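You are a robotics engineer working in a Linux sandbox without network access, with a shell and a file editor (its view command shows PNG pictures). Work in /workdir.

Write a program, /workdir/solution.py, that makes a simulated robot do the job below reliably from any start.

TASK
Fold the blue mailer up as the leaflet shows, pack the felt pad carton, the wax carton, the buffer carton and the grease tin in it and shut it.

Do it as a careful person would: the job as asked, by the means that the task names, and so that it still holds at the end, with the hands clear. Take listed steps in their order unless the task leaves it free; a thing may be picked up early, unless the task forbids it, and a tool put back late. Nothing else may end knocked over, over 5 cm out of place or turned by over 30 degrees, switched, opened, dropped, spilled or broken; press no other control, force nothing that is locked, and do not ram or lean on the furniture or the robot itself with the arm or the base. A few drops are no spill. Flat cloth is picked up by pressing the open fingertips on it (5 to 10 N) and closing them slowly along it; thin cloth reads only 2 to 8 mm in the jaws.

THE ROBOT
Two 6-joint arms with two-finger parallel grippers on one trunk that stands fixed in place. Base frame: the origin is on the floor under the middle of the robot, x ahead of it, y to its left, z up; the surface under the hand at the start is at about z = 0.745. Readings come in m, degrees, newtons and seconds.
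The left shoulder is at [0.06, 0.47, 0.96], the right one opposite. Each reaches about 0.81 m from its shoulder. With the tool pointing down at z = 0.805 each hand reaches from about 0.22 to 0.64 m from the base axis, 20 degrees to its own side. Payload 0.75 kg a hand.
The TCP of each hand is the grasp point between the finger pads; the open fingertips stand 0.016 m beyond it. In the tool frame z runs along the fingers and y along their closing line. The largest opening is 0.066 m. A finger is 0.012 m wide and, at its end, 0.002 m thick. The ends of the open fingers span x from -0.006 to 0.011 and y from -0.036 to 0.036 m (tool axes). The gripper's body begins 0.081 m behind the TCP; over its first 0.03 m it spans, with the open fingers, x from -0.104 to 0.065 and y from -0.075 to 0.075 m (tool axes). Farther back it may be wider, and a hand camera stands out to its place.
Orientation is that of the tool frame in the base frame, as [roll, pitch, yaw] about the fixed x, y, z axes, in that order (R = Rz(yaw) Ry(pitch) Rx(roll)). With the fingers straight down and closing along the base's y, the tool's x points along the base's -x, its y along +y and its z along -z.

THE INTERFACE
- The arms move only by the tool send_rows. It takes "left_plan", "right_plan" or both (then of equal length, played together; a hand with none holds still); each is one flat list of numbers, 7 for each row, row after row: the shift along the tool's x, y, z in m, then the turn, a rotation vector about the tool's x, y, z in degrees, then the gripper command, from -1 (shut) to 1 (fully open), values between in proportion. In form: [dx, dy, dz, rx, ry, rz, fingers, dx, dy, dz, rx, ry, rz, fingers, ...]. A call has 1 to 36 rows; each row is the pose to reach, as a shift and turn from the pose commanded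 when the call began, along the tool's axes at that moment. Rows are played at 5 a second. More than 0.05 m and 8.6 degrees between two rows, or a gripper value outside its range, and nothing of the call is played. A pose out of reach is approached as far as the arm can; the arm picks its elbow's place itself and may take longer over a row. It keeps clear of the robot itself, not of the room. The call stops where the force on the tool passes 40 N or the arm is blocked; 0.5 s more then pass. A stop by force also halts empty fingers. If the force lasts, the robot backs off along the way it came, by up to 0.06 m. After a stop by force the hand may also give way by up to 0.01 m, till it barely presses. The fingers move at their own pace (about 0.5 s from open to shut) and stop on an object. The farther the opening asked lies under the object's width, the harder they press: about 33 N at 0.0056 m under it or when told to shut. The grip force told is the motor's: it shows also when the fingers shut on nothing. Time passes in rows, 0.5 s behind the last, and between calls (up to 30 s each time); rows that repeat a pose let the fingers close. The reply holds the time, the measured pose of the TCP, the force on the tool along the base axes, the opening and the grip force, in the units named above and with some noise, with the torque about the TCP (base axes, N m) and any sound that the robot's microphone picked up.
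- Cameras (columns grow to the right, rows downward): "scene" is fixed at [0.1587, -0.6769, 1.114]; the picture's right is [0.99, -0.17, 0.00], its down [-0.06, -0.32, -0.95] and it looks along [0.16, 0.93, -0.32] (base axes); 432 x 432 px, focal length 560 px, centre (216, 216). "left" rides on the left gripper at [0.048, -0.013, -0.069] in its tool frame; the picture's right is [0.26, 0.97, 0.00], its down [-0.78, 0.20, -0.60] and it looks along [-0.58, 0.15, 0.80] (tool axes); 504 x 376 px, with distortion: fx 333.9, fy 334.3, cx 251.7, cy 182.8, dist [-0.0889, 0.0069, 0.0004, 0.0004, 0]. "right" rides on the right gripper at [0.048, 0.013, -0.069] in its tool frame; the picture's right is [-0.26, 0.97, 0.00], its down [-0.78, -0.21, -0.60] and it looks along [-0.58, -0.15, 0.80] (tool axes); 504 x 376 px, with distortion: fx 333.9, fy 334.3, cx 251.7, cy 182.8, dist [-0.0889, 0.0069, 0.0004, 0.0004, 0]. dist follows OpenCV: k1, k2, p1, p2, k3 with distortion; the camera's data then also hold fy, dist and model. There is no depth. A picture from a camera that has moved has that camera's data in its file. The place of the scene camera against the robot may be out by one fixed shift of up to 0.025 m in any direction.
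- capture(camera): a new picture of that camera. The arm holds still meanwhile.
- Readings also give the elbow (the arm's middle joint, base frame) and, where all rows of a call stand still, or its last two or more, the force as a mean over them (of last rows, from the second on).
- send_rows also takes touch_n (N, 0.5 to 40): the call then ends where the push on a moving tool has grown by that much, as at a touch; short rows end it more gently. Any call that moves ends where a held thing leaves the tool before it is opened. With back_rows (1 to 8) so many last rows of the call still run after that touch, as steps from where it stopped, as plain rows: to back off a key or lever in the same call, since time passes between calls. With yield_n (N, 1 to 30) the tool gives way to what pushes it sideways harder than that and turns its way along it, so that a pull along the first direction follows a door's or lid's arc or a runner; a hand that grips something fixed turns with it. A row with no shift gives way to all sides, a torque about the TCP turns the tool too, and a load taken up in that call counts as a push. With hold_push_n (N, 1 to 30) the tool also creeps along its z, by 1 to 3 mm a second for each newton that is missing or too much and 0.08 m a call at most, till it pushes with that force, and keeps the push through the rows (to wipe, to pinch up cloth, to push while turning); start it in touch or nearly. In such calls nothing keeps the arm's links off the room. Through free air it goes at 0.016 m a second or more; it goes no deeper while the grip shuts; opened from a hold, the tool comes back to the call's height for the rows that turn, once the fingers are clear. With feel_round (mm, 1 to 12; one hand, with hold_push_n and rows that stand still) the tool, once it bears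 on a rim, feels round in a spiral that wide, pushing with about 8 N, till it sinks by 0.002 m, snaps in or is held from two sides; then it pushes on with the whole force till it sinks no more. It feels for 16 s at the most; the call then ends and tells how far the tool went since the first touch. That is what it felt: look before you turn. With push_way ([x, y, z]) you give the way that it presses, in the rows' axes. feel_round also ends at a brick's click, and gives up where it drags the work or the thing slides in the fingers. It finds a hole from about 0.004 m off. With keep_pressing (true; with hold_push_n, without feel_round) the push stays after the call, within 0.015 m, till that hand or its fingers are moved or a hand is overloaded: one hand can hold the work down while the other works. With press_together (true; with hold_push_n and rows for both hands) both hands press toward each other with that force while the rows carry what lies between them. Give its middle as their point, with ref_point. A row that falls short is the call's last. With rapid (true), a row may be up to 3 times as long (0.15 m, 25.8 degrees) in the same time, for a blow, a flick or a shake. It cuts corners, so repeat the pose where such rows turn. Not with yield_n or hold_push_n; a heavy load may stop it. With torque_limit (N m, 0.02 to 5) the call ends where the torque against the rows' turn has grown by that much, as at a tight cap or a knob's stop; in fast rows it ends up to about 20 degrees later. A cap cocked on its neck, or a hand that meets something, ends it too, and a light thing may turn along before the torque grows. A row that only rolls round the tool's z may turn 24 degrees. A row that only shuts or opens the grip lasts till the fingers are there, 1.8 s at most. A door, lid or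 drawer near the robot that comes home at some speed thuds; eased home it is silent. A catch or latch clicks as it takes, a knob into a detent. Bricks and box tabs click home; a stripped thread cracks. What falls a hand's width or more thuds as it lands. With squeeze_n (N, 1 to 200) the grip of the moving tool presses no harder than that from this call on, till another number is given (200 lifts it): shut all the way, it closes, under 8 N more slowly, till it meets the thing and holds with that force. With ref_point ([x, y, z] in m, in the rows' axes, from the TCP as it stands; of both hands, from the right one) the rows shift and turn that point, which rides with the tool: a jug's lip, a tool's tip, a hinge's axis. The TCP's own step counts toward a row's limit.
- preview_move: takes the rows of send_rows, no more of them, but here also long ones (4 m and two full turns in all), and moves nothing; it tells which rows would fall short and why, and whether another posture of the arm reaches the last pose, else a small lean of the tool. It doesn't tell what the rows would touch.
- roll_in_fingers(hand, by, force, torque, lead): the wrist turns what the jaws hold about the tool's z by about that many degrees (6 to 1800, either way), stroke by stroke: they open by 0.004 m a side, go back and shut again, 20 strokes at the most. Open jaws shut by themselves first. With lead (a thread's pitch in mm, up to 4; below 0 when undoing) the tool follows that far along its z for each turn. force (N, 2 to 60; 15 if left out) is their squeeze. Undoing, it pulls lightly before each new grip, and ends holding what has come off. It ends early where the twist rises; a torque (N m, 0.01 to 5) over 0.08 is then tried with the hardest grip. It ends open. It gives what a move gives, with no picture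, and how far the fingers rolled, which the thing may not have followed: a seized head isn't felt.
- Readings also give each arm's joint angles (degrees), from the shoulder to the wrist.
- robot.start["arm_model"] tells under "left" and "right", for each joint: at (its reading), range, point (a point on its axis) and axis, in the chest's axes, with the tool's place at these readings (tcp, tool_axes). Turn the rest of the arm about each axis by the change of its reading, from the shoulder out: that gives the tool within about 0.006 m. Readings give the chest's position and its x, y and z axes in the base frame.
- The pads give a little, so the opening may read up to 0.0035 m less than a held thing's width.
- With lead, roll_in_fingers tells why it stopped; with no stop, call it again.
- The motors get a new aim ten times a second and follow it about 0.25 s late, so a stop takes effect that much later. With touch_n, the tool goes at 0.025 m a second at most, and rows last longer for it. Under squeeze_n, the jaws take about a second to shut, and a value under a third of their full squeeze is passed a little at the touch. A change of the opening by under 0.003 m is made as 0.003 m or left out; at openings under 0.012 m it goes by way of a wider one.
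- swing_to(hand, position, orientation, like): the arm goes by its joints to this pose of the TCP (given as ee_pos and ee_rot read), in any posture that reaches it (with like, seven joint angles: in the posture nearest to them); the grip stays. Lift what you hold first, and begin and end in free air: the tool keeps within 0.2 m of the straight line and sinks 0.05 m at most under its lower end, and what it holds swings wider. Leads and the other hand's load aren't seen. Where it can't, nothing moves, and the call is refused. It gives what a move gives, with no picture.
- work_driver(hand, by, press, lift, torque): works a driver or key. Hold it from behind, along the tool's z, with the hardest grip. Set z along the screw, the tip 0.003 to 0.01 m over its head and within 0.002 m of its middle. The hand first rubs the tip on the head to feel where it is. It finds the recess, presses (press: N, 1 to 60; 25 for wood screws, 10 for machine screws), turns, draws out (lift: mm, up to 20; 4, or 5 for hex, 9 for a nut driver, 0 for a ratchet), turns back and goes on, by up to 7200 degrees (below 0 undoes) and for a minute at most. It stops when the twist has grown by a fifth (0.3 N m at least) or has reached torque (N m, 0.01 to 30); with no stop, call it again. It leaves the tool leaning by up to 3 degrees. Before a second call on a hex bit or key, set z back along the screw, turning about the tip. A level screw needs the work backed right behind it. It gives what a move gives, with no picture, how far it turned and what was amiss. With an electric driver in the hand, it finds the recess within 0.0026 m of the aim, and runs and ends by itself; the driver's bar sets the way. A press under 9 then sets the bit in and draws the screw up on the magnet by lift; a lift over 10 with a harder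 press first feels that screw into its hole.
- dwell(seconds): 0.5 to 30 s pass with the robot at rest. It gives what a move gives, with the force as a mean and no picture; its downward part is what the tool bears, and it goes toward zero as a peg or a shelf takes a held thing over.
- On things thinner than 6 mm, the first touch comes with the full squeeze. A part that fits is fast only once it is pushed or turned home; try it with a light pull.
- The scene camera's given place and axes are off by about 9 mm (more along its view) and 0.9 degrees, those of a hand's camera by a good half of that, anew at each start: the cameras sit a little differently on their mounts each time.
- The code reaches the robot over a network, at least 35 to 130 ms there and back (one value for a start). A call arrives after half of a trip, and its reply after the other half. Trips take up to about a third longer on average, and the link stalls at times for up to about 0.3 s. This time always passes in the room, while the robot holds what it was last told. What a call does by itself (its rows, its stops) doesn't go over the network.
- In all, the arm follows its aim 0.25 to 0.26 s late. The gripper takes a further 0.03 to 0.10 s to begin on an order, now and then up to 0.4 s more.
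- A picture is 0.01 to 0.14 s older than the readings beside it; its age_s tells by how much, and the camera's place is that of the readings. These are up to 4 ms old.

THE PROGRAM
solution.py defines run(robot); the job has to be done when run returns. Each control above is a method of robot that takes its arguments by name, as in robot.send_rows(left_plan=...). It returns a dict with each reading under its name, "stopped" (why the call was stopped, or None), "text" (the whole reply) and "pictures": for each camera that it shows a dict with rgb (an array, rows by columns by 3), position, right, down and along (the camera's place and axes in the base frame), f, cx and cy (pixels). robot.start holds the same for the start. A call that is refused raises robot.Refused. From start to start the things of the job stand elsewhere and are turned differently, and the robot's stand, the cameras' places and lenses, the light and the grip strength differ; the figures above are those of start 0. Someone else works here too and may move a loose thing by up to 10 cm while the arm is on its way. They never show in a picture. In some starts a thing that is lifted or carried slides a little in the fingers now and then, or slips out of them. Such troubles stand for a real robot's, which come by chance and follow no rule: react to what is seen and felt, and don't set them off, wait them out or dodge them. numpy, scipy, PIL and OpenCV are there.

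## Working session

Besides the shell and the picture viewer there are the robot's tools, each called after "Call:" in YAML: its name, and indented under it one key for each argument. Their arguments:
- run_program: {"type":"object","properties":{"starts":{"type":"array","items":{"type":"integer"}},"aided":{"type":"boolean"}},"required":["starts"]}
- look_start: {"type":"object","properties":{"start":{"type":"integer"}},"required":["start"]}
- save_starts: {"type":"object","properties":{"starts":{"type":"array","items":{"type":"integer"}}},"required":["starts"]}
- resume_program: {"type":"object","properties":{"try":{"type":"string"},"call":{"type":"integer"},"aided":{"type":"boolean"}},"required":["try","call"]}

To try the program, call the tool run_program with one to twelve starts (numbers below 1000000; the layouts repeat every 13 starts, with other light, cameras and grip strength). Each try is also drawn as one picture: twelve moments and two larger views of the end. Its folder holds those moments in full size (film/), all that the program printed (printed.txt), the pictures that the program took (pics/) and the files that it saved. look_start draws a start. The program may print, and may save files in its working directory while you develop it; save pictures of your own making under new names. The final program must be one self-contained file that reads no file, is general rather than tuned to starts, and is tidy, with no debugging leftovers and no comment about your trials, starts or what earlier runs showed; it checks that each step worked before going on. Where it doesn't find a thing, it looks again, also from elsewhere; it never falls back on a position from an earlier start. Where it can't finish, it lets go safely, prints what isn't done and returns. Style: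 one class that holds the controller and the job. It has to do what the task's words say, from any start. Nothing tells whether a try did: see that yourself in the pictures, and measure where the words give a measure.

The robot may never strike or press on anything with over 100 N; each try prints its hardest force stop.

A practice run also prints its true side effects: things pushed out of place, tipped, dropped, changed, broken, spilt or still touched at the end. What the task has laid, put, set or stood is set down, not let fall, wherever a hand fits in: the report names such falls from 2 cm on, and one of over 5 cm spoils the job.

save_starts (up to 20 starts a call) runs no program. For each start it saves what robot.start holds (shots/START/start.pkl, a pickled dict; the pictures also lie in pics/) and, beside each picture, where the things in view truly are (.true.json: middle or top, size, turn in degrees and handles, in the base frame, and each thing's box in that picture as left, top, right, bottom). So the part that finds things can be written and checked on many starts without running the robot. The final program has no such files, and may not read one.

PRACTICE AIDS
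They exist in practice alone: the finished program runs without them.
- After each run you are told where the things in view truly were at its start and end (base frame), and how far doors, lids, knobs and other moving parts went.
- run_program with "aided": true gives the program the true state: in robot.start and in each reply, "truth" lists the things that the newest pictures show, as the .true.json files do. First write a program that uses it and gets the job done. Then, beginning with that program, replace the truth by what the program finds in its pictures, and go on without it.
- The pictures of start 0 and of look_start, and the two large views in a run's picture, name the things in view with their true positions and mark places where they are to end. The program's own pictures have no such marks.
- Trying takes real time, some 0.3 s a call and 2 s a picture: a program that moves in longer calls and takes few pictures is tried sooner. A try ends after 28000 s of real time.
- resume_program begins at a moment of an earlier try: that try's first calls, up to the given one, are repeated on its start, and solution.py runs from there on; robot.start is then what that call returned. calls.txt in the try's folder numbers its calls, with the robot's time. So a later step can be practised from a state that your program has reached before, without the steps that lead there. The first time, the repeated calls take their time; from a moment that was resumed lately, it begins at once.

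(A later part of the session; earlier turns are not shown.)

```bash
cd /workdir && cat s/10_init.py s/20_geometry.py s/30_motion.py
```

```text
    def __init__(self, robot):
        self.robot = robot
        self.last = robot.start
        self.random = np.random.default_rng(0)
        self.offset = {hand: np.zeros(6) for hand in HANDS}
        self.mount = {camera: np.zeros(6) for camera in (*HANDS, "scene")}
        self.balance = {}
        self.bias = {hand: np.zeros(6) for hand in HANDS}
        self.slack = {hand: np.zeros(6) for hand in HANDS}
        self.force = {hand: np.zeros(3) for hand in HANDS}
        self.opening = {hand: OPEN for hand in HANDS}
        self.sent = {hand: self.read_pose(hand) for hand in HANDS}
        self.joints = {hand: self.read_joints(hand) for hand in HANDS}
        self.place = np.zeros(3)
        self.angles = dict.fromkeys(PANELS, 0.0)
        self.obstacles = {}
        self.carried = None
        self.clicked = False
        self.holder = self.hold = self.home = self.spots = None
        self.table_end = np.inf
        self.things = {}
        self.eye = {hand: self.view(hand, robot.start["pictures"][hand])["pose"] for hand in HANDS}
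        self.outlines = {name: np.array(panel[3], float) for name, panel in PANELS.items()}
        self.panel_points = {name: self.fill(panel[3]) for name, panel in PANELS.items()}
        self.hand_points = self.hand_surface()
        leans = [(x, y) for x in range(-80, 81, 10) for y in range(-80, 81, 10) if np.hypot(x, y) <= 81]
        self.turns = np.array([self.lean(np.degrees(np.arctan2(y, x)), np.hypot(x, y), 0)
                               @ self.about(2, np.degrees(np.arctan2(y, x)) + spin)
                               for x, y in leans for spin in range(0, 360, 15)])

    # ---- geometry ----

    @staticmethod
    def about(axis, angle):
        """Rotation matrices about the x, y or z axis (0, 1, 2)."""
        angle = np.radians(angle)
        i, j = (axis + 1) % 3, (axis + 2) % 3
        turn = np.zeros(np.shape(angle) + (3, 3))
        turn[..., axis, axis] = 1
        turn[..., i, i] = turn[..., j, j] = np.cos(angle)
        turn[..., j, i], turn[..., i, j] = np.sin(angle), -np.sin(angle)
        return turn

    def lean(self, toward, tilt, roll):
        """A tool whose fingers lean from straight down toward a heading; at roll 0 its camera leads."""
        return self.about(2, toward) @ self.about(1, -np.asarray(tilt)) @ self.about(2, roll) * [1, -1, -1]

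    def links(self, hand, joints):
        """The TCP, the tool's axes, and the origin and frame of each joint."""
        q = np.moveaxis(joints, -1, 0)
        sign = -SIDE[hand]
        frames = [self.about(2, sign * q[0])]
        for axis, angle in ((1, q[1]), (1, q[2] - 90), (0, sign * q[3]), (1, q[4]), (0, sign * q[5])):
            frames.append(frames[-1] @ self.about(axis, angle))
        elbow = SHOULDER[hand] + frames[1] @ [59.55, 0, 300]
        wrist = elbow + frames[2] @ [300, 0, 0]
        origins = [SHOULDER[hand], SHOULDER[hand], elbow, wrist, wrist, wrist]
        return wrist + frames[5] @ [200, 0, 0], frames[5] @ self.about(1, 90), origins, frames

    def pose_of(self, hand, joints):
        """Where the tool truly is when the joints read so."""
        return self.links(hand, joints + self.offset[hand])[:2]

    def joints_for(self, hand, position, axes, near):
        """The joint readings at which the tool truly has this pose; NaN where it is out of reach.

        Of the wrist's two postures, that nearer to the joints given is taken; with near = 1 or -1, that bent so.
        """
        wrist = position - 200 * axes[..., 2] - SHOULDER[hand]
        x, y, z = np.moveaxis(wrist, -1, 0)
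        span, upper = np.linalg.norm(wrist, axis=-1), np.hypot(59.55, 300)
        span = np.where(span < upper + 299, span, np.nan)
        waist, rise = np.degrees(np.arctan2(y, x)), np.degrees(np.arctan2(z, np.hypot(x, y)))
        lift = np.degrees(np.arccos(np.clip((upper ** 2 + span ** 2 - 300 ** 2) / (2 * upper * span), -1, 1)))
        drop = np.degrees(np.arccos(np.clip((300 ** 2 + span ** 2 - upper ** 2) / (600 * span), -1, 1)))
        shoulder = np.degrees(np.arctan2(300, 59.55)) - rise - lift
        rest = self.about(1, rise - drop) @ self.about(2, -waist) @ axes @ self.about(1, -90)
        forearm, pitch, roll = np.degrees([np.arctan2(rest[..., 1, 0], -rest[..., 2, 0]),
                                           np.arccos(np.clip(rest[..., 0, 0], -1, 1)),
                                           np.arctan2(rest[..., 0, 1], rest[..., 0, 2])])
        sign = -SIDE[hand]
        down, up = (np.stack([sign * waist, shoulder, drop - rise - shoulder + 90, sign * a, b, sign * c], -1) - self.offset[hand]
                    for a, b, c in ((forearm, pitch, roll), (forearm % 360 - 180, -pitch, roll % 360 - 180)))
        if np.ndim(near) == 0:
            return down if near > 0 else up
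        return np.where((np.abs(down - near).sum(-1) < np.abs(up - near).sum(-1))[..., None], down, up)

    def to_base(self, points, place=None):
        """Points of the mailer's frame in the robot's base frame."""
        x, y, heading = self.place if place is None else place
        return np.asarray(points, float) @ self.about(2, heading).T + [x, y, TABLE]

    def to_mailer(self, points):
        return (np.asarray(points, float) - [*self.place[:2], TABLE]) @ self.about(2, self.place[2])

    def fold(self, angles):
        """For each panel, the turn and shift that take it from the flat blank to its folded place."""
        frames = {"base": (np.eye(3), np.zeros(3))}
        for name, (parent, hinge, (du, dv), _) in list(PANELS.items())[1:]:
            own = self.about(0, dv * angles[name]) if dv else self.about(1, -du * angles[name])
            hinge = np.array([*hinge, CARD / 2])
            turn, shift = frames[parent]
            frames[name] = (turn @ own, turn @ (hinge - own @ hinge) + shift)
        return frames

    def underside(self, name, u, v, angles):
        """The folded place of a point on a panel's underside, and the way in which a push there folds it."""
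        turn, shift = self.fold({**self.angles, **angles})[name]
        return turn @ [u, v, 0] + shift, turn[:, 2]

    @staticmethod
    def fill(outline):
        """Points along a panel's outline and over its middle plane."""
        outline = np.array(outline, "f")
        (u0, v0), (u1, v1) = outline.min(0), outline.max(0)
        points = [(u, v) for u in np.arange(u0 + 6, u1, 12) for v in np.arange(v0 + 6, v1, 12)
                  if cv2.pointPolygonTest(outline, (float(u), float(v)), False) > 0]
        for a, b in zip(outline, np.roll(outline, 1, 0)):
            points += list(np.linspace(a, b, int(np.linalg.norm(a - b) / 6) + 1, endpoint=False))
        return np.c_[points, np.full(len(points), CARD / 2)]

    @staticmethod
    def hand_distance(x, y, z, opening):
        """How far points of the tool frame lie from the fingers and from the rest of the gripper."""
        back = 16 - z
        taper = np.clip(back, 0, 60)
        across = np.abs(y) - np.float32(opening / 2)
        fingers = np.maximum(np.maximum(-back, back - 97), np.maximum(
            0.93 * (np.abs(x - 2) - 6 - 0.367 * taper),
            np.maximum(0.91 * (across - 2 - 0.45 * taper), 0.1 * taper - across)))
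        body = np.inf
        for low, high in HAND_BOXES:
            (cx, cy, cz), (hx, hy, hz) = (low + high) / 2, (high - low) / 2
            body = np.minimum(body, np.maximum(np.maximum(np.abs(x - cx) - hx, np.abs(y - cy) - hy),
                                               np.abs(z - cz) - hz))
        return fingers, body

    def hand_surface(self):
        """Points on the gripper's body, and on one finger of the shut gripper, in the tool frame."""
        body = np.vstack([np.stack(np.meshgrid(*[np.linspace(a, b, int((b - a) / 22) + 2) for a, b in box.T]),
                                   -1).reshape(-1, 3) for box in HAND_BOXES])
        finger = [(2 + x * (6 + 0.367 * min(back, 60)), y * (2 + 0.45 * min(back, 60)), 16 - back)
                  for back in range(0, 97, 12) for x in (-1, 0, 1) for y in (0, 1)]
        return body, np.array(finger)

    def hand_cloud(self, hand, joints, opening):
        position, axes = self.pose_of(hand, joints)
        body, finger = self.hand_points
        finger = finger + [0, opening / 2, 0]
        return np.vstack([body * [1, SIDE[hand], 1], finger, finger * [1, -1, 1]]) @ axes.T + position

    def surroundings(self, hand, angles=None, touch=()):
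        """Points, in the base frame, on all that a hand has to keep clear of, and on what it may touch."""
        other = HANDS[hand == "left"]
        clouds = {**self.obstacles, other: self.hand_cloud(other, self.read_joints(other), self.opening[other])}
        for name, (turn, shift) in self.fold({**self.angles, **(angles or {})}).items():
            points = self.panel_points[name] @ turn.T + shift
            clouds[name] = self.to_base(points[points[:, 2] > 2 * CARD])
        return (np.vstack([points for name, points in clouds.items() if name not in touch]),
                np.vstack([np.zeros((0, 3))] + [clouds[name] for name in touch if name in clouds]))

    def room(self, hand, joints, opening, clouds):
        """For arm postures: the gap round the fingers, round the rest, and from fingers to what they may touch."""
        position, axes, origins, _ = self.links(hand, joints + self.offset[hand])
        axes = axes * [1, SIDE[hand], 1]
        corners = axes @ self.hand_points[0].T + position[:, :, None]
        body = np.minimum(corners[:, 2] - TABLE - CARD,
                          np.maximum(corners[:, 0] - PLATFORM[0], corners[:, 2] - PLATFORM[1])).min(1)
        body = np.minimum(body, np.maximum(position[:, 0] - PLATFORM[0], position[:, 2] - PLATFORM[1]) - 25)
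        body = np.minimum(body, np.linalg.norm((position - SHOULDER[hand])[:, :2], axis=1) - 170)
        forearm = origins[3] + np.array([0, 0.2, 0.4, 0.6])[:, None, None] * (origins[2] - origins[3])
        body = np.minimum(body, cKDTree(np.vstack(clouds)).query(forearm)[0].min(0) - 45)
        gaps = []
        for points in clouds:
            points = points[cKDTree(position - 100 * axes[..., 2]).query(points, distance_upper_bound=170)[0] < 170]
            local = [points.astype("f") @ axes[..., k].T.astype("f") - (position * axes[..., k]).sum(1).astype("f")
                     for k in range(3)]
            near, rest = (gap.min(0, initial=99) - CARD / 2 for gap in self.hand_distance(*local, opening))
            gaps.append(near)
            body = np.minimum(body, rest)
        return gaps[0], body, gaps[1]

    # ---- moving the arms ----

    @staticmethod
    def other(hand):
        return HANDS[hand == "left"]

    def read_pose(self, hand):
        return (np.array(self.last[f"{hand}_ee_pos"]) * 1000,
                Rotation.from_euler("xyz", self.last[f"{hand}_ee_rot"], degrees=True).as_matrix())

    def read_joints(self, hand):
        """The joint readings, taken from the tool's pose, which is told more finely."""
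        position, axes = self.read_pose(hand)
        near = np.delete(self.last[f"{hand}_joint angles"], 2) - self.offset[hand]
        return self.joints_for(hand, position, axes, near) + self.offset[hand]

    def fingertip(self, hand, finger=0):
        """Where the end of a finger (-1, 1), or the middle between both, now is in the mailer's frame."""
        position, axes = self.pose_of(hand, self.read_joints(hand))
        return self.to_mailer(position + axes @ [2, finger * self.last[f"{hand}_width"] * 500, 16])

    def aim(self, hand, joints, force):
        """The pose to command so that the soft joints come to these readings while the tool pushes so."""
        position, axes, origins, frames = self.links(hand, joints)
        sign = -SIDE[hand]
        pivots = [frame[:, k] * s for frame, k, s in zip(frames, (2, 1, 1, 0, 1, 0), (sign, 1, 1, sign, 1, sign))]
        masses = ((0.79, origins[1] + frames[1] @ [20, 0, 230]), (0.32, origins[2] + frames[2] @ [105, 0, 0]),
                  (0.41, origins[2] + frames[2] @ [250, 0, 0]), (0.115, origins[3] + frames[4] @ [46, 0, 10]),
                  (0.6, position + axes @ [-25, 0, -95]))
        weight = [sum(np.cross(centre - origins[j], [0, 0, -9.81 * mass]) @ pivots[j]
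                      for mass, centre in masses[max(j - 1, 0):]) for j in range(6)]
        load = (np.cross(pivots, position - np.array(origins)) @ force) / STIFFNESS
        return self.links(hand, joints - SAG * weight + FRICTION * self.slack[hand] + load + self.bias[hand])[:2]

    def play(self, hand, rows, rest=1, **how):
        """Sends rows of joint readings, opening and force to one arm; a stop on the way raises RuntimeError."""
        rows = rows + rows[-1:] * rest
        while rows:
            origin, frame = previous = self.sent[hand]
            plan, batch, turned = [], [], np.zeros(3)
            while rows and len(plan) < 36 and np.linalg.norm(turned) < 85:
                joints, opening, force = rows[0]
                self.slack[hand] = np.clip(self.slack[hand] + (joints - self.joints[hand]) / 0.15, -1, 1)
                self.joints[hand], self.opening[hand], self.force[hand] = rows[0]
                position, axes = self.aim(hand, joints, force)
                turn = Rotation.from_matrix(previous[1].T @ axes).as_rotvec(degrees=True)
                length = max(np.linalg.norm(position - previous[0]) / 48, np.linalg.norm(turn) / 7.6)
                share = 1 / max(1, length / (3 if how.get("rapid") else 1))
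                previous = (previous[0] + share * (position - previous[0]),
                            previous[1] @ Rotation.from_rotvec(share * turn, degrees=True).as_matrix())
                turned = Rotation.from_matrix(frame.T @ previous[1]).as_rotvec(degrees=True)
                plan.append([*(frame.T @ (previous[0] - origin) / 1000), *turned, opening / 33 - 1])
                batch.append(rows[0])
                rows = rows[int(share == 1):]
            self.last = self.robot.send_rows(**{f"{hand}_plan": np.ravel(plan).tolist()}, **how)
            self.sent[hand] = previous
            self.clicked |= "click" in self.last["text"]
            stopped = self.last["stopped"] or ("out of reach" if "out of reach" in self.last["text"] else None)
            if stopped:
                aims = {each: (self.joints[each], self.opening[each], self.force[each]) for each in HANDS}
                for each in HANDS:
                    self.anchor(each)
                if "left the tool" not in stopped or self.carried:
                    raise RuntimeError(f"the {hand} arm was stopped: {stopped}")
                self.play(self.other(hand), [aims[self.other(hand)]], 0)
                rows = batch[int(re.search(r"row (\d+)", stopped)[1]) - 1:] + rows

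    def anchor(self, hand):
        """Commands a hand to stay where it is, without a push: after a stop its command is not known."""
        self.swing(hand, self.read_joints(hand))

    def swing(self, hand, joints):
        """Takes an arm by its joints to these readings."""
        self.joints[hand], self.force[hand], self.slack[hand] = joints, np.zeros(3), np.zeros(6)
        position, axes = self.sent[hand] = self.aim(hand, self.joints[hand], self.force[hand])
        self.last = self.robot.swing_to(
            hand=hand, position=(position / 1000).tolist(), like=np.insert(self.joints[hand], 2, 0).tolist(),
            orientation=Rotation.from_matrix(axes).as_euler("xyz", degrees=True).tolist())

    def grip(self, hand, opening, rest=2, squeeze=200):
        """Moves the fingers only."""
        self.play(hand, [(self.joints[hand], opening, self.force[hand])], rest, squeeze_n=squeeze)

    def rows_along(self, hand, targets, pace, degrees=6):
        """The rows that take the TCP along straight lines through (position, axes, opening, force); None if it cannot go so."""
        rows, joints = [], self.joints[hand]
        start = (*self.pose_of(hand, self.joints[hand]), self.opening[hand], self.force[hand])
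        for target in targets:
            turn = Rotation.from_matrix(start[1].T @ target[1]).as_rotvec()
            count = 1 + int(max(np.linalg.norm(target[0] - start[0]) / pace, np.degrees(np.linalg.norm(turn)) / degrees))
            for share in np.arange(1, count + 1) / count:
                position, _, opening, force = (a + share * (b - a) for a, b in zip(start[:4], target))
                axes = start[1] @ Rotation.from_rotvec(share * turn).as_matrix()
                joints = self.joints_for(hand, position, axes, joints)
                rows.append((joints, opening, force))
            start = target
        joints = np.array([self.joints[hand]] + [row[0] for row in rows])
        inside = (joints[1:] > JOINT_RANGE[0] - 2) & (joints[1:] < JOINT_RANGE[1] + 2)
        return rows if inside.all() and np.abs(np.diff(joints, axis=0)).max() < 60 else None

    def follow(self, hand, targets, pace=12, rest=1, rapid=False):
        """Moves the TCP along straight lines, at pace mm a row."""
        rows = self.rows_along(hand, targets, pace, 18 if rapid else 6)
        if not rows:
            raise RuntimeError(f"the {hand} arm cannot follow its way")
        self.play(hand, rows, rest, rapid=rapid)

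    def nudge(self, hand, by=(0, 0, 0), opening=None, force=None, **how):
        """Shifts the hand along the mailer's axes, and changes its opening or its push."""
        position, axes = self.pose_of(hand, self.joints[hand])
        turn = self.about(2, self.place[2])
        self.follow(hand, [(position + turn @ by, axes, self.opening[hand] if opening is None else opening,
                            self.force[hand] if force is None else turn @ force)], **how)

    def settle(self, hand):
        """Trims the aim of a hand in free air till it stands where it should."""
        for _ in range(4):
            wanted, found = self.joints[hand], self.read_joints(hand)
            if np.linalg.norm(self.pose_of(hand, wanted)[0] - self.pose_of(hand, found)[0]) < 0.8:
                break
            error = np.where(np.abs(wanted - found) > 0.06, wanted - found, 0)
            self.bias[hand] += 0.7 * error * (np.abs(self.slack[hand]) > 0.5)
            self.slack[hand] = np.where(error != 0, np.sign(error), self.slack[hand])
            self.play(hand, [(wanted, self.opening[hand], self.force[hand])])
```

```bash
cd /workdir && cat s/50_job.py
```

```text
    # ---- holding and folding ----

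    def approach(self, hand, target):
        """Takes a hand to where it begins to take hold, and makes sure that the mailer has not been moved."""
        self.travel(hand, target)
        place, angles = self.place, self.angles
        self.observe([self.sample_mailer(self.view(camera)) for camera in ("scene", self.other(hand))])
        moved = np.abs(self.place - place) > [8, 8, 4]
        if moved.any():
            raise RuntimeError("the mailer has been moved")
        self.place, self.angles = place, angles

    def pinch(self, hand, least, most, squeeze=200):
        """Shuts the fingers on something of such a thickness."""
        self.grip(hand, 0, 3 if squeeze > 30 else 6, squeeze)
        self.show(hand, 'pinch')
        if not least <= self.last[f"{hand}_width"] * 1000 <= most:
            raise RuntimeError(f"the {hand} hand did not get hold")

    def pin_base(self, hand, wall):
        """Presses the base on the table near its middle, clear of a wall that is to come up."""
        spots = [(u, SIDE[hand] * v, CARD) for u in (-12, 0, 12) for v in (-20, 5, 30, 55)]
        turns = self.leaning(-65 * SIDE[hand], 35, (25, 61))
        points, turns = np.repeat(spots, len(turns), 0), np.tile(turns, (len(spots), 1, 1))
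        stages = [self.stage(points + [0, 0, up], turns, push=DOWN, back=back) for up, back in ((30, 50), (8, 0))]
        stages += [self.stage(points, turns, push=DOWN, angles={wall: angle}) for angle in (65, 100)]
        stages[-1]["cost"] += (((points - [0, -20 * SIDE[hand], CARD]) / [8, 20, 1]) ** 2).sum(1)
        way = self.choose(hand, stages, rigid=True)
        self.approach(hand, way[0])
        self.follow(hand, way[1:2], pace=20)
        self.follow(hand, [(*way[2][:3], 21 * DOWN)], pace=5, rest=2)
        self.show(hand, 'pinned')

    def clamp(self, hand, press=16):
        """Grips the front wall from above and presses it down, which holds the mailer and keeps that wall upright."""
        turns = self.forking(0, [0], range(-60, 61, 10))
        turns = turns[SIDE[hand] * turns[:, 1, 2] < -0.3]
        points = np.repeat([[-63, SIDE[hand] * v, 48] for v in (25, 40, 55)], len(turns), 0)
        turns = np.tile(turns, (3, 1, 1))
        stages = [self.stage(points - [out, 0, 0], turns, opening, back=back, touch=["front wall"])
                  for out, opening, back in ((6, OPEN, 60), (6, OPEN, 0), (0, 36, 0))]
        across = SIDE[hand] * (points[:, 1, None] + turns[:, 1] @ (self.hand_points[0] - [2, 0, 16]).T)
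        stages[-1]["cost"] += (np.maximum(15 - across.min(1), 0) / 8) ** 2 + (points[:, 1] / 25) ** 2
        way = self.choose(hand, stages, rigid=True)
        self.approach(hand, way[0])
        self.follow(hand, way[1:])
        self.pinch(hand, 0.5, 5)
        self.nudge(hand, force=(0, 0, -press), rest=2)
        self.angles["front wall"] = 90

    def drag(self, hand, place):
        """Slides the mailer, which the hand holds, to another place."""
        position, axes = self.pose_of(hand, self.joints[hand])
        point, press, targets = self.to_mailer(position), self.force[hand], []
        for share in np.linspace(0, 1, 6)[1:]:
            between = self.place + share * (np.array(place) - self.place)
            targets.append((self.to_base(point, between), self.about(2, between[2] - self.place[2]) @ axes,
                            self.opening[hand], np.zeros(3)))
        self.nudge(hand, force=(0, 0, 0), rest=0)
        self.follow(hand, targets, pace=15, rest=2)
        self.place = np.array(place, float)
        self.nudge(hand, force=press, rest=2)

    def release(self, hand, back=60, up=40):
        """Lifts a hand off and draws it back along its fingers, as far as the arm can."""
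        position, axes = self.pose_of(hand, self.joints[hand])
        for share in (1, 0.7, 0.4, 0.1):
            ends = (position + [0, 0, 8], position + [0, 0, up] - share * back * axes[:, 2])
            rows = self.rows_along(hand, [(end, axes, self.opening[hand], np.zeros(3)) for end in ends], 25)
            if rows:
                self.play(hand, rows, 0)
                return

    def slide(self, hand, place, goal, spots, height, press, touch=()):
        """Presses both open fingertips on a flat thing, at one of the spots, and drags it from its place to a goal (x, y).

        The fingertips creep on it, so they move briskly, and a little farther than the thing is to go.
        """
        pairs = [((u, v, height), turn) for u, v, toward in spots for turn in self.forking(toward, [0], range(-40, 41, 10))]
        points, turns = (np.array(part) for part in zip(*pairs))
        shift = np.r_[goal - place[:2], 0] @ self.about(2, place[2])
        pull = DOWN + 0.4 * shift / np.linalg.norm(shift)
        stops = ((0, 45, 0), (0, 8, 0), (0, 0, DOWN), (0.1, 0, pull), (1.1, 0, pull), (1.1, 0, pull), (1.1, 4, 0), (1.1, 45, 0))
        way = self.choose(hand, [self.stage(points + share * shift + [0, 0, up], turns, 58, 0, DOWN, np.full(3, press) * push,
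                                            None if share else touch, place=place) for share, up, push in stops], rigid=True)
        self.travel(hand, way[0])
        self.follow(hand, way[1:2], pace=20)
        self.follow(hand, way[2:3], pace=5)
        self.follow(hand, way[3:], pace=36, rest=0)

    def nudging_spot(self, by):
        """Where a fingertip starts in order to turn the blank that way round, its heading, and the blank's pivot."""
        if by > 0:
            return np.array([72, 212, 0]), 180, np.array([40, -80, 0])
        if self.angles["back wall"] < 10:
            return np.array([200, 163, 0]), -90, np.array([-70, 0, 0])
        return np.array([-72, 212, 0]), 0, np.array([15, -60, 0])

    def turned_place(self, by):
        pivot = self.nudging_spot(by)[2]
        return np.r_[self.to_base(pivot - self.about(2, by) @ pivot)[:2], self.place[2] + by]

    def turn_blank(self, by):
        """Turns the blank by sliding a fingertip along the table against its edge."""
        start, heading, pivot = self.nudging_spot(by)
        points = [start + [0, 0, z] for z in (40, 6, -2)]
        points += [self.about(2, angle) @ (start - pivot) + pivot for angle in np.linspace(0, by + 2.5 * np.sign(by), 4)[1:]]
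        way = self.choose("left", [self.stage(point, self.leaning(heading + 180, 90, (10, 41)), push=DOWN, facing=0,
                                              force=1.5 * DOWN * (point[2] < 1))
                                   for point in points + [points[-1] + [0, 0, 40]]], rigid=True)
        self.touch_table("left", way, DOWN)
        self.follow("left", way[3:], pace=10, rest=0)
        self.place = self.turned_place(by)

    def touch_table(self, hand, way, finger):
        """Comes down onto the table along a way, and tells by how much the fingertip stays above where it should."""
        self.travel(hand, way[0])
        self.follow(hand, way[1:2])
        self.settle(hand)
        self.follow(hand, way[2:3], pace=4, rest=2)
        axes = way[2][1]
        return self.fingertip(hand, np.sign(axes[:, 1] @ self.about(2, self.place[2]) @ finger))[2]

    def pry_ear(self, hand, end, push):
        """Presses a fingertip against the edge of a flat ear and lifts it by friction, so that a finger fits under."""
        sign, u = SIDE[hand], 90 if end == "back" else -90
        outward, turns = np.array([0, sign, 0.0]), self.forking(-90 * sign, [7], range(-20, 21, 10))

        def stages(floor):
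            stops = [(162.5, 40, 0, 0), (162.5, 6, 0, 0), (162.5, -2, 0, -2), (157, floor, push, -1)]
            stops += [(100 + 57 * np.cos(angle), floor + 57 * np.sin(angle), push, 2) for angle in np.radians(range(7, 36, 7))]
            return [self.stage(np.array([u, sign * v, z]), turns, OPEN, outward, force=[0, 0, up] - inward * outward)
                    for v, z, inward, up in stops + [(168, 42, 0, 0), (168, 70, 0, 0)]]

        floor = self.touch_table(hand, self.choose(hand, stages(0), rigid=True), outward)
        way = self.choose(hand, stages(floor), onward=True, rigid=True)
        self.follow(hand, way[3:4], pace=3, rest=2)
        self.show(hand, 'floor %.1f' % floor)
        self.follow(hand, way[4:-2], rest=0)
        self.show(hand, 'pried')
        self.follow(hand, way[-2:], rest=0)

    def astride(self, name, slants):
        """The tool turns, on the flat blank, that have a panel between the fingers and point at its hinge aslant."""
        fingers = self.about(2, np.array(slants)) @ -np.array([*PANELS[name][2], 0])
        return np.array([np.c_[np.cross([0, 0, up], along), [0, 0, up], along] for along in fingers for up in (1, -1)])

    def fold_wall(self, hand, end, far=156):
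        """Pinches a raised ear at its root, and swings the wall by it far past square, so that it stays upright."""
        sign, ahead = SIDE[hand], 1 if end == "back" else -1
        wall, ear, start = f"{end} wall", f"{hand} {end} ear", self.angles[f"{end} wall"]
        slants = -sign * ahead * np.array([10, 20, 30, 40])

        def held(angle, opening=0, back=0, force=(0, 0, 0)):
            angles = {wall: angle, ear: np.interp(angle, [0, 70, 110, 156], [51, 12, -4, -36])}
            turn, shift = self.fold({**self.angles, **angles})[ear]
            return self.stage(turn @ [ahead * 111, sign * 105, CARD / 2] + shift, turn @ self.astride(ear, slants), opening,
                              back=back, force=force, angles=angles, touch=[wall, ear, "lid", f"{hand} wing"])

        stages = []
        for v, up, share in ((185, 40, 0), (170, 4, 0), (145, 4, 0), (118, 6, 1)):
            point, push = self.underside(wall, ahead * 102, sign * v, {})
            turn = self.fold({**self.angles, ear: np.interp(start, [0, 70], [40, 12])})[ear][0]
            stages.append(self.stage(point + push * (up - min(0.7 * start, 25)), turn @ self.astride(ear, share * slants),
                                     OPEN, -push, touch=[wall, ear] if stages else ()))
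        stages.append(held(start, 14))
        for angle in (*np.linspace(start, 100, 7)[1:], *np.linspace(100, far, 5)[1:]):
            push = self.underside(wall, 0, 0, {wall: angle})[1]
            stages.append(held(angle, force=push * min(1 + angle / 30, 4) + DOWN * np.interp(angle, [60, 100, 156], [0, 8, 11])))
        stages += [held(angle, force=5 * DOWN) for angle in (130, 110, 88)] + [held(88, 36, back) for back in (0, 45, 90)]
        way = self.choose(hand, stages, rigid=True)
        self.travel(hand, way[0])
        self.follow(hand, way[1:2])
        self.settle(hand)
        self.follow(hand, way[2:5], pace=10, rest=2)
        self.pinch(hand, 0.5, 9)
        self.follow(hand, way[5:11], rest=0)
        self.show(hand, 'at 100')
        self.angles[wall] = 100
        self.let_go()
        self.park(self.other(hand), 400)
        self.follow(hand, way[11:15], rest=2)
        self.show(hand, 'at end')
        self.follow(hand, way[15:18], rest=0)
        self.grip(hand, 36)
        self.follow(hand, way[18:], pace=20, rest=0)
        self.angles.update({wall: 80, ear: 0})

    def fold_ear(self, hand, side, end):
        """Sweeps an ear in, far past square, so that it stays near square when it springs back."""
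        name, sign = f"{side} {end} ear", SIDE[side]
        spot = (93.5 if end == "back" else -93.5, sign * 143)
        start = self.angles[name]
        turns = self.leaning(-90 * sign, 100, (15, 61))
        point, push = self.underside(name, *spot, {name: min(start, 0) - 25})
        stages = [self.stage(point, turns, push=push, back=back, facing=-0.3) for back in (45, 0)]
        for angle in np.linspace(start, 155, 11):
            point, push = self.underside(name, *spot, {name: angle})
            stages.append(self.stage(point, turns, push=push, force=push * max(angle, 0) / 50, touch=[name],
                                     angles={name: angle}, facing=np.interp(angle, [0, 120], [0, 0.35])))
        way = self.choose(hand, stages)
        self.travel(hand, way[0])
        self.follow(hand, way[1:])
        self.follow(hand, [(*stop[:3], np.zeros(3)) for stop in way[::-1]], pace=20, rest=0)
        self.angles[name] = 80

    def push_panel(self, hand, name, spot, start, end, turns, force=0.0, at=None):
        """Pushes a panel with the shut fingers from one angle to another, and comes back the same way."""
        stages = []
        for angle in np.linspace(start, end, int(abs(end - start) / 15) + 2):
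            point, push = self.underside(at or name, *spot, {name: angle})
            if not stages:
                stages.append(self.stage(point, turns, push=push, back=40, facing=0))
            stages.append(self.stage(point, turns, push=push, force=push * force * (angle - start) / (end - start),
                                     touch=[at or name], angles={name: max(angle, self.angles[name])}, facing=0.1))
        way = self.choose(hand, stages)
        self.travel(hand, way[0])
        self.follow(hand, way[1:])
        self.follow(hand, [(*stop[:3], np.zeros(3)) for stop in way[::-1]], pace=20, rest=0)

    def chain(self, side, outer, top=0, inner=0):
        return {f"{side} outer wall": outer, f"{side} wall top": top, f"{side} inner wall": inner}

    def lift_side(self, side):
        """The holding hand raises the mailer to let a finger under one side, which is then bent up as a whole."""
        hand, sign, name = side, SIDE[side], f"{side} inner wall"
        inward, turns = np.array([0, -sign, 0.0]), self.forking(-90 * sign, [30, 37], range(-30, 31, 10))
        stages = [self.stage([-30, sign * v, 14], turns, OPEN, -inward) for v in (262, 226)]
        for lift, reach in ((12, 224), (22, 222), (34, 220), (46, 218), (58, 216), (70, 215), (82, 215)):
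            angles = self.chain(side, lift)
            point, push = self.underside(name, -30, sign * reach, angles)
            stages.append(self.stage(point - push * max(48 - lift, 0) / 4, turns, OPEN, -inward, None, 2 * push,
                                     list(angles), angles))
        way = self.choose(hand, stages)
        self.travel(hand, way[0])
        holder = self.other(hand)
        far = 105 if self.angles[f"{holder} outer wall"] > 80 else 238
        by = sign * np.degrees(34 / (far + 238))
        self.nudge(holder, force=(0, 0, 0), rest=0)
        self.rock(holder, by, 0, (0, -sign * far, 0))
        self.follow(hand, way[1:3])
        self.rock(holder, -by, 0, (0, -sign * far, 0))
        self.nudge(holder, force=(0, 0, -16))
        self.follow(hand, way[3:])
        self.follow(hand, [(*way[-3][:3], np.zeros(3))], pace=20, rest=0)
        self.nudge(hand, -70 * inward, pace=20, rest=0)
        self.angles.update(self.chain(side, 40))

    def crease_side(self, side, far=122):
        """Pinches a side across its wall top, which keeps the inner crease straight, and bends the outer wall down under it."""
        hand, sign, name = side, SIDE[side], f"{side} wall top"
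        flat = self.astride(name, sign * np.array([0, 5, 10, 15]))
        spots = np.repeat([(u, sign * 166.5, CARD / 2) for u in (-10, 0, 10)], len(flat), 0)
        flat = np.tile(flat, (3, 1, 1))
        touch = [*self.chain(side, 0), f"{side} front ear", f"{side} back ear"]

        def held(outer, top, opening=0, back=0, force=0):
            angles = self.chain(side, outer, top)
            turn, shift = self.fold({**self.angles, **angles})[name]
            return self.stage(spots @ turn.T + shift, turn @ flat, opening, back=back, angles=angles,
                              force=-force * self.underside(f"{side} outer wall", 0, 0, angles)[1], touch=touch)

        stages, start = [], self.angles[f"{side} outer wall"]
        steep = self.fold({**self.angles, **self.chain(side, 72)})[name][0] @ flat
        for outer, reach, opening in ((start - 5, 258, OPEN), (start - 2, 226, OPEN), (55, 222, OPEN), (68, 212, 36)):
            point, push = self.underside(f"{side} inner wall", 0, sign * reach, self.chain(side, outer))
            stages.append(self.stage(point, steep, opening, -push, touch=touch, angles=self.chain(side, max(outer, start))))
        stages.append(held(72, 0, 16))
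        stages += [held(72 - 69 * share, far * share, force=4 + 3 * share) for share in np.linspace(0, 1, 7)[1:]]
        stages += [held(40, 75), held(72, 40), held(45, 55), held(45, 55, 44), held(45, 55, 44, 100)]
        way = self.choose(hand, stages, rigid=True)
        self.travel(hand, way[0])
        self.follow(hand, way[1:5])
        self.settle(hand)
        self.pinch(hand, 0.5, 6)
        self.follow(hand, way[5:11], pace=6, rest=2)
        self.show(hand, 'stamped')
        self.follow(hand, way[11:14], rest=0)
        self.grip(hand, 44)
        self.follow(hand, way[15:], pace=20, rest=0)
        self.angles.update(self.chain(side, 42, 58))

    def roll_side(self, side):
        """One finger stands the outer wall up while the other rolls the inner wall down; both end pinching them."""
        hand, sign = side, SIDE[side]
        inward, toward, sways = np.array([0, -sign, 0.0]), -90 * sign, range(-30, 31, 10)
        touch = [*self.chain(side, 0), f"{side} front ear", f"{side} back ear"]
        stages = []
        for v, height, tilt, opening, outer, top, inner, push in (
                (210, 45, 55, 66, 42, 58, 0, 0), (175, 34, 55, 66, 52, 62, 0, 1), (140, 24, 55, 66, 68, 70, 0, 2),
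                (118, 24, 55, 66, 78, 80, 0, 3), (105.5, 24, 52, 66, 90, 78, 0, 6), (105.5, 20, 40, 62, 90, 88, 15, 4),
                (105.5, 16, 30, 58, 90, 88, 25, 3), (105.5, 15, 20, 50, 90, 88, 38, 2), (105.5, 15, 10, 40, 90, 88, 50, 1),
                (105.5, 15, 2, 32, 90, 88, 60, 0), (105.5, 15, -4, 26, 90, 88, 66, 0)):
            stages.append(self.stage(np.array([-12, sign * v, height]), self.forking(toward, [tilt], sways), opening, -inward,
                                     None, push * inward - [0, 0, 3 * (inner > 0)], touch if stages else (),
                                     self.chain(side, outer, top, inner)))
        way = self.choose(hand, stages)
        self.travel(hand, way[0])
        self.follow(hand, way[1:], pace=8)
        self.grip(hand, 0, 3)

    def click_side(self, side):
        """Rolls the pinch outward, which lifts the tabs over the base; then rocks it lightly till they click home."""
        self.play(side, [(self.read_joints(side), 0, 4 * DOWN)])
        for squeeze, rocks in ((200, [(6, 4)]), (14, [(4, 3), (-7, 6), (-5, 8), (-4, 8), (6, 3)]),
                               (9, [(5, 3), (-5, 6), (-5, 8), (5, 3)])):
            self.grip(side, 0, 4, squeeze)
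            for by, press in rocks:
                self.rock(side, -SIDE[side] * by, press)
                self.show(side, 'sq%d rock%d' % (squeeze, by))
                if self.clicked:
                    self.rock(side, SIDE[side] * 4, 9)
                    self.show(side, 'seated')
                    return

    def rock(self, hand, by, press, pivot=None):
        """Rolls the hand about the mailer's u axis, round a pivot or round its own fingertips."""
        position, axes = self.pose_of(hand, self.joints[hand])
        heading = self.about(2, self.place[2])
        turn = heading @ self.about(0, by) @ heading.T
        pivot = position + axes @ [2, 0, 16] if pivot is None else self.to_base(pivot)
        self.follow(hand, [(pivot + turn @ (position - pivot), turn @ axes, 0, np.array([0, 0, -press]))], rest=2)

    def clamp_ear(self, hand):
        """Grips a back ear and presses it down, which holds the mailer and keeps the back wall upright."""
        name, sign = f"{hand} back ear", SIDE[hand]
        turns = self.forking(sign * (self.angles[name] - 180), [0, 10], range(-50, 51, 10))
        way = self.choose(hand, [self.stage(self.underside(name, 100, sign * 146, angles)[0], turns, opening, back=back,
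                                            force=press * DOWN, touch=[name, f"{hand} front ear"], angles=angles)
                                 for angles, opening, back, press in (({}, 44, 50, 0), ({}, 44, 0, 0), ({"back wall": 91}, 0, 0, 13))],
                          rigid=True)
        self.travel(hand, way[0])
        self.follow(hand, way[1:2])
        self.pinch(hand, 0.5, 8)
        self.follow(hand, way[2:], pace=4, rest=2)
        self.angles["back wall"] = 90

    def beside(self, hand, twists=(0,)):
        """The tool turns that come at the standing lid from a hand's own side, closing across it."""
        return self.forking(0, [0], [-SIDE[hand] * sway for sway in range(50, 91, 10)], twists)

    def clamp_side(self, hand, press=16):
        """Grips a locked side wall and presses it down, clear of where the flap and the wings are to come."""
        turns = self.forking(-90 * SIDE[hand], [0], range(-50, 51, 10))
        turns = turns[turns[:, 0, 2] > 0.3]
        way = self.choose(hand, [self.stage(np.array([-22, SIDE[hand] * 100.4, 46]), turns, 40, back=back,
                                            touch=self.chain(hand, 0), angles={"flap": 70}) for back in (60, 0)])
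        self.approach(hand, way[0])
        self.follow(hand, way[1:])
        self.pinch(hand, 5, 14)
        self.nudge(hand, force=(0, 0, -press), rest=2)

    def bend(self, hand, name, spot, slants, end, lean=0, force=0):
        """Creases a panel of the lid: it lies between the fingers, whose tips pinch its hinge, and turns with them."""
        flat, start, lid, stages = self.astride(name, slants), self.angles[name], self.angles["lid"], []
        for share, opening, back in ((0, OPEN, 85), (0, OPEN, 0), *((share, 0, 0) for share in np.linspace(0, 1, 7)),
                                     (1, 24, 0), (0.8, 40, 40), (0.7, 40, 85)):
            angles = {name: start + share * (end - start), "lid": lid + share * (lean - lid)}
            turn, shift = self.fold({**self.angles, **angles})[name]
            stages.append(self.stage(turn @ [*spot, CARD / 2] + shift, turn @ flat, opening, back=back, angles=angles,
                                     force=(force * (share > 0) * (opening == 0), 0, 0), touch=[name, "lid"]))
        way = self.choose(hand, stages, rigid=True)
        self.travel(hand, way[0])
        self.follow(hand, way[1:2])
        self.grip(hand, 0, 3)
        self.follow(hand, way[3:9])
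        self.grip(hand, 24)
        self.follow(hand, way[10:], pace=20)
        self.angles[name] = 0.55 * end

    def flatten(self, hand, name, spot, turns, force):
        """One finger sweeps a panel of the lid round while the other goes behind the lid; then both pinch it flat."""
        front = np.array([-1.0, 0, 0])
        point, push = self.underside(name, *spot, {name: 10})
        stages = [self.stage(point, turns, 10, front, back=back) for back in (50, 0)]
        for angle, opening, share in ((40, 25, 0), (60, 40, 0.5), (80, 52, 1), (100, 52, 1), (118, 46, 1), (135, 38, 0.5),
                                      (150, 29, 0), (162, 20, 0)):
            point, push = self.underside(name, *spot, {name: angle})
            stages.append(self.stage(point, turns, opening, front, None, push * force * share, [name, "lid"], {name: angle}))
        way = self.choose(hand, stages)
        self.travel(hand, way[0])
        self.follow(hand, way[1:])
        self.grip(hand, 0, 3)
        self.show(hand, 'flat')
        self.follow(hand, [(*stop[:3], np.zeros(3)) for stop in way[:2:-1]], pace=20, rest=0)
        self.release(hand, 60, 10)
        self.angles[name] = 95

    def fold_flap(self, hand):
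        sign = SIDE[hand]
        self.bend(hand, "flap", (245, sign * 25), [sign * slant for slant in (10, 20, 30, 40, 50)], 90, -5, 3)
        self.flatten(hand, "flap", (287, sign * 15), self.forking(0, [0], [-sign * sway for sway in range(0, 61, 10)]), 6)

    def fold_wing(self, hand):
        name, sign = f"{hand} wing", SIDE[hand]
        self.bend(hand, name, (183, sign * 90.5), [-sign * slant for slant in (0, 10, 20, 30)], 70)
        self.flatten(hand, name, (195, sign * 132), self.beside(hand, (-10, 0, 10)), 4)

    def press_ridge(self, hand, press=16):
        """Holds the mailer by the outer edge of a side wall, which leaves the lid free to shut."""
        turns = self.forking(0, [0], [-SIDE[hand] * sway for sway in (30, 40)])
        point = np.array([0, SIDE[hand] * 104.5, 68.5])
        way = self.choose(hand, [self.stage(point + [0, 0, up], turns, OPEN, back=back, touch=self.chain(hand, 0))
                                 for up, back in ((10, 50), (8, 0), (0, 0))])
        self.approach(hand, way[0])
        self.follow(hand, way[1:2], rest=1)
        self.settle(hand)
        self.follow(hand, [(*way[2][:3], np.array([0, 0, -press]))], pace=5, rest=2)

    def shut_lid(self, hand):
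        """The fingers pinch lid and flap toward each other and swing them down; then the lid is pressed home."""
        stages, far, start = [], np.array([1.0, 0, 0]), self.angles["lid"]
        steps = [(start - 8, start - 38, OPEN, 0), (start, start - 38, OPEN, 0), (start, start - 36, 22, 0)]
        steps += [(lid, lid - 34, 22, 1.5) for lid in np.linspace(start, 70, 6)[1:]]
        for lid, tilt, opening, force in steps + [(71, 15, 32, 3), (72, 0, OPEN, 4), (81, 0, OPEN, 6), (90, 0, OPEN, 9)]:
            point, push = self.underside("lid", 215, SIDE[hand] * 10, {"lid": lid})
            turns = self.forking(0, [tilt], [-SIDE[hand] * sway for sway in range(0, 61, 10)])
            if not stages:
                stages.append(self.stage(point, turns, opening, far, back=60))
            stages.append(self.stage(point, turns, opening, far, None, force * push, ["lid", "flap"],
                                     {"lid": max(lid, start), "flap": 95 if opening > 40 else 110}))
        way = self.choose(hand, stages)
        self.travel(hand, way[0])
        self.follow(hand, way[1:4], pace=8, rest=3)
        self.follow(hand, way[4:], pace=8)
        for press in (14, 20):
            self.nudge(hand, force=(0, 0, -press), rest=2)
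            self.show(hand, 'home')

    def carry(self, name):
        """Takes one of the goods by its top, lightly, and sets it down on its spot in the mailer."""
        hand, (length, width, _), place = "right", GOODS[name], self.things[name]
        flips = range(0, 360, 30 if length == width else 180)
        held = self.forking(90, [0], range(-40, 41, 10))
        taken, held = np.vstack([self.about(2, flip) @ held for flip in flips]), np.tile(held, (len(flips), 1, 1))
        low, slot = self.footing(place) + 7, np.array([*SLOTS[name], CARD + 7])
        stages = [self.stage(np.array([0, 0, z]), taken, opening, back=back, touch=[name], place=place)
                  for z, opening, back in ((low + 20, width + 18, 30), (low, width + 18, 0), (105, width, 0))]
        stages += [self.stage(slot + [0, 0, up], held, opening, touch=[name])
                   for up, opening in ((95, width), (25, width), (0, width), (0, width + 8), (30, width + 8), (95, width + 8))]
        way = self.choose(hand, stages, rigid=True)
        self.travel(hand, way[0])
        self.settle(hand)
        self.follow(hand, way[1:2], rest=2)
        self.pinch(hand, width - 5, width + 3, 7)
        del self.obstacles[name]
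        self.carried, shut = name, [(*stop[:2], 0, *stop[3:]) for stop in way]
        self.follow(hand, shut[2:3], pace=20, rest=0)
        self.travel(hand, shut[3])
        self.follow(hand, shut[4:5])
        self.settle(hand)
        self.follow(hand, [(*shut[5][:3], DOWN)], pace=6, rest=2)
        self.show(hand, 'down')
        self.carried = None
        self.grip(hand, width + 8)
        self.follow(hand, way[7:], rest=0)
```

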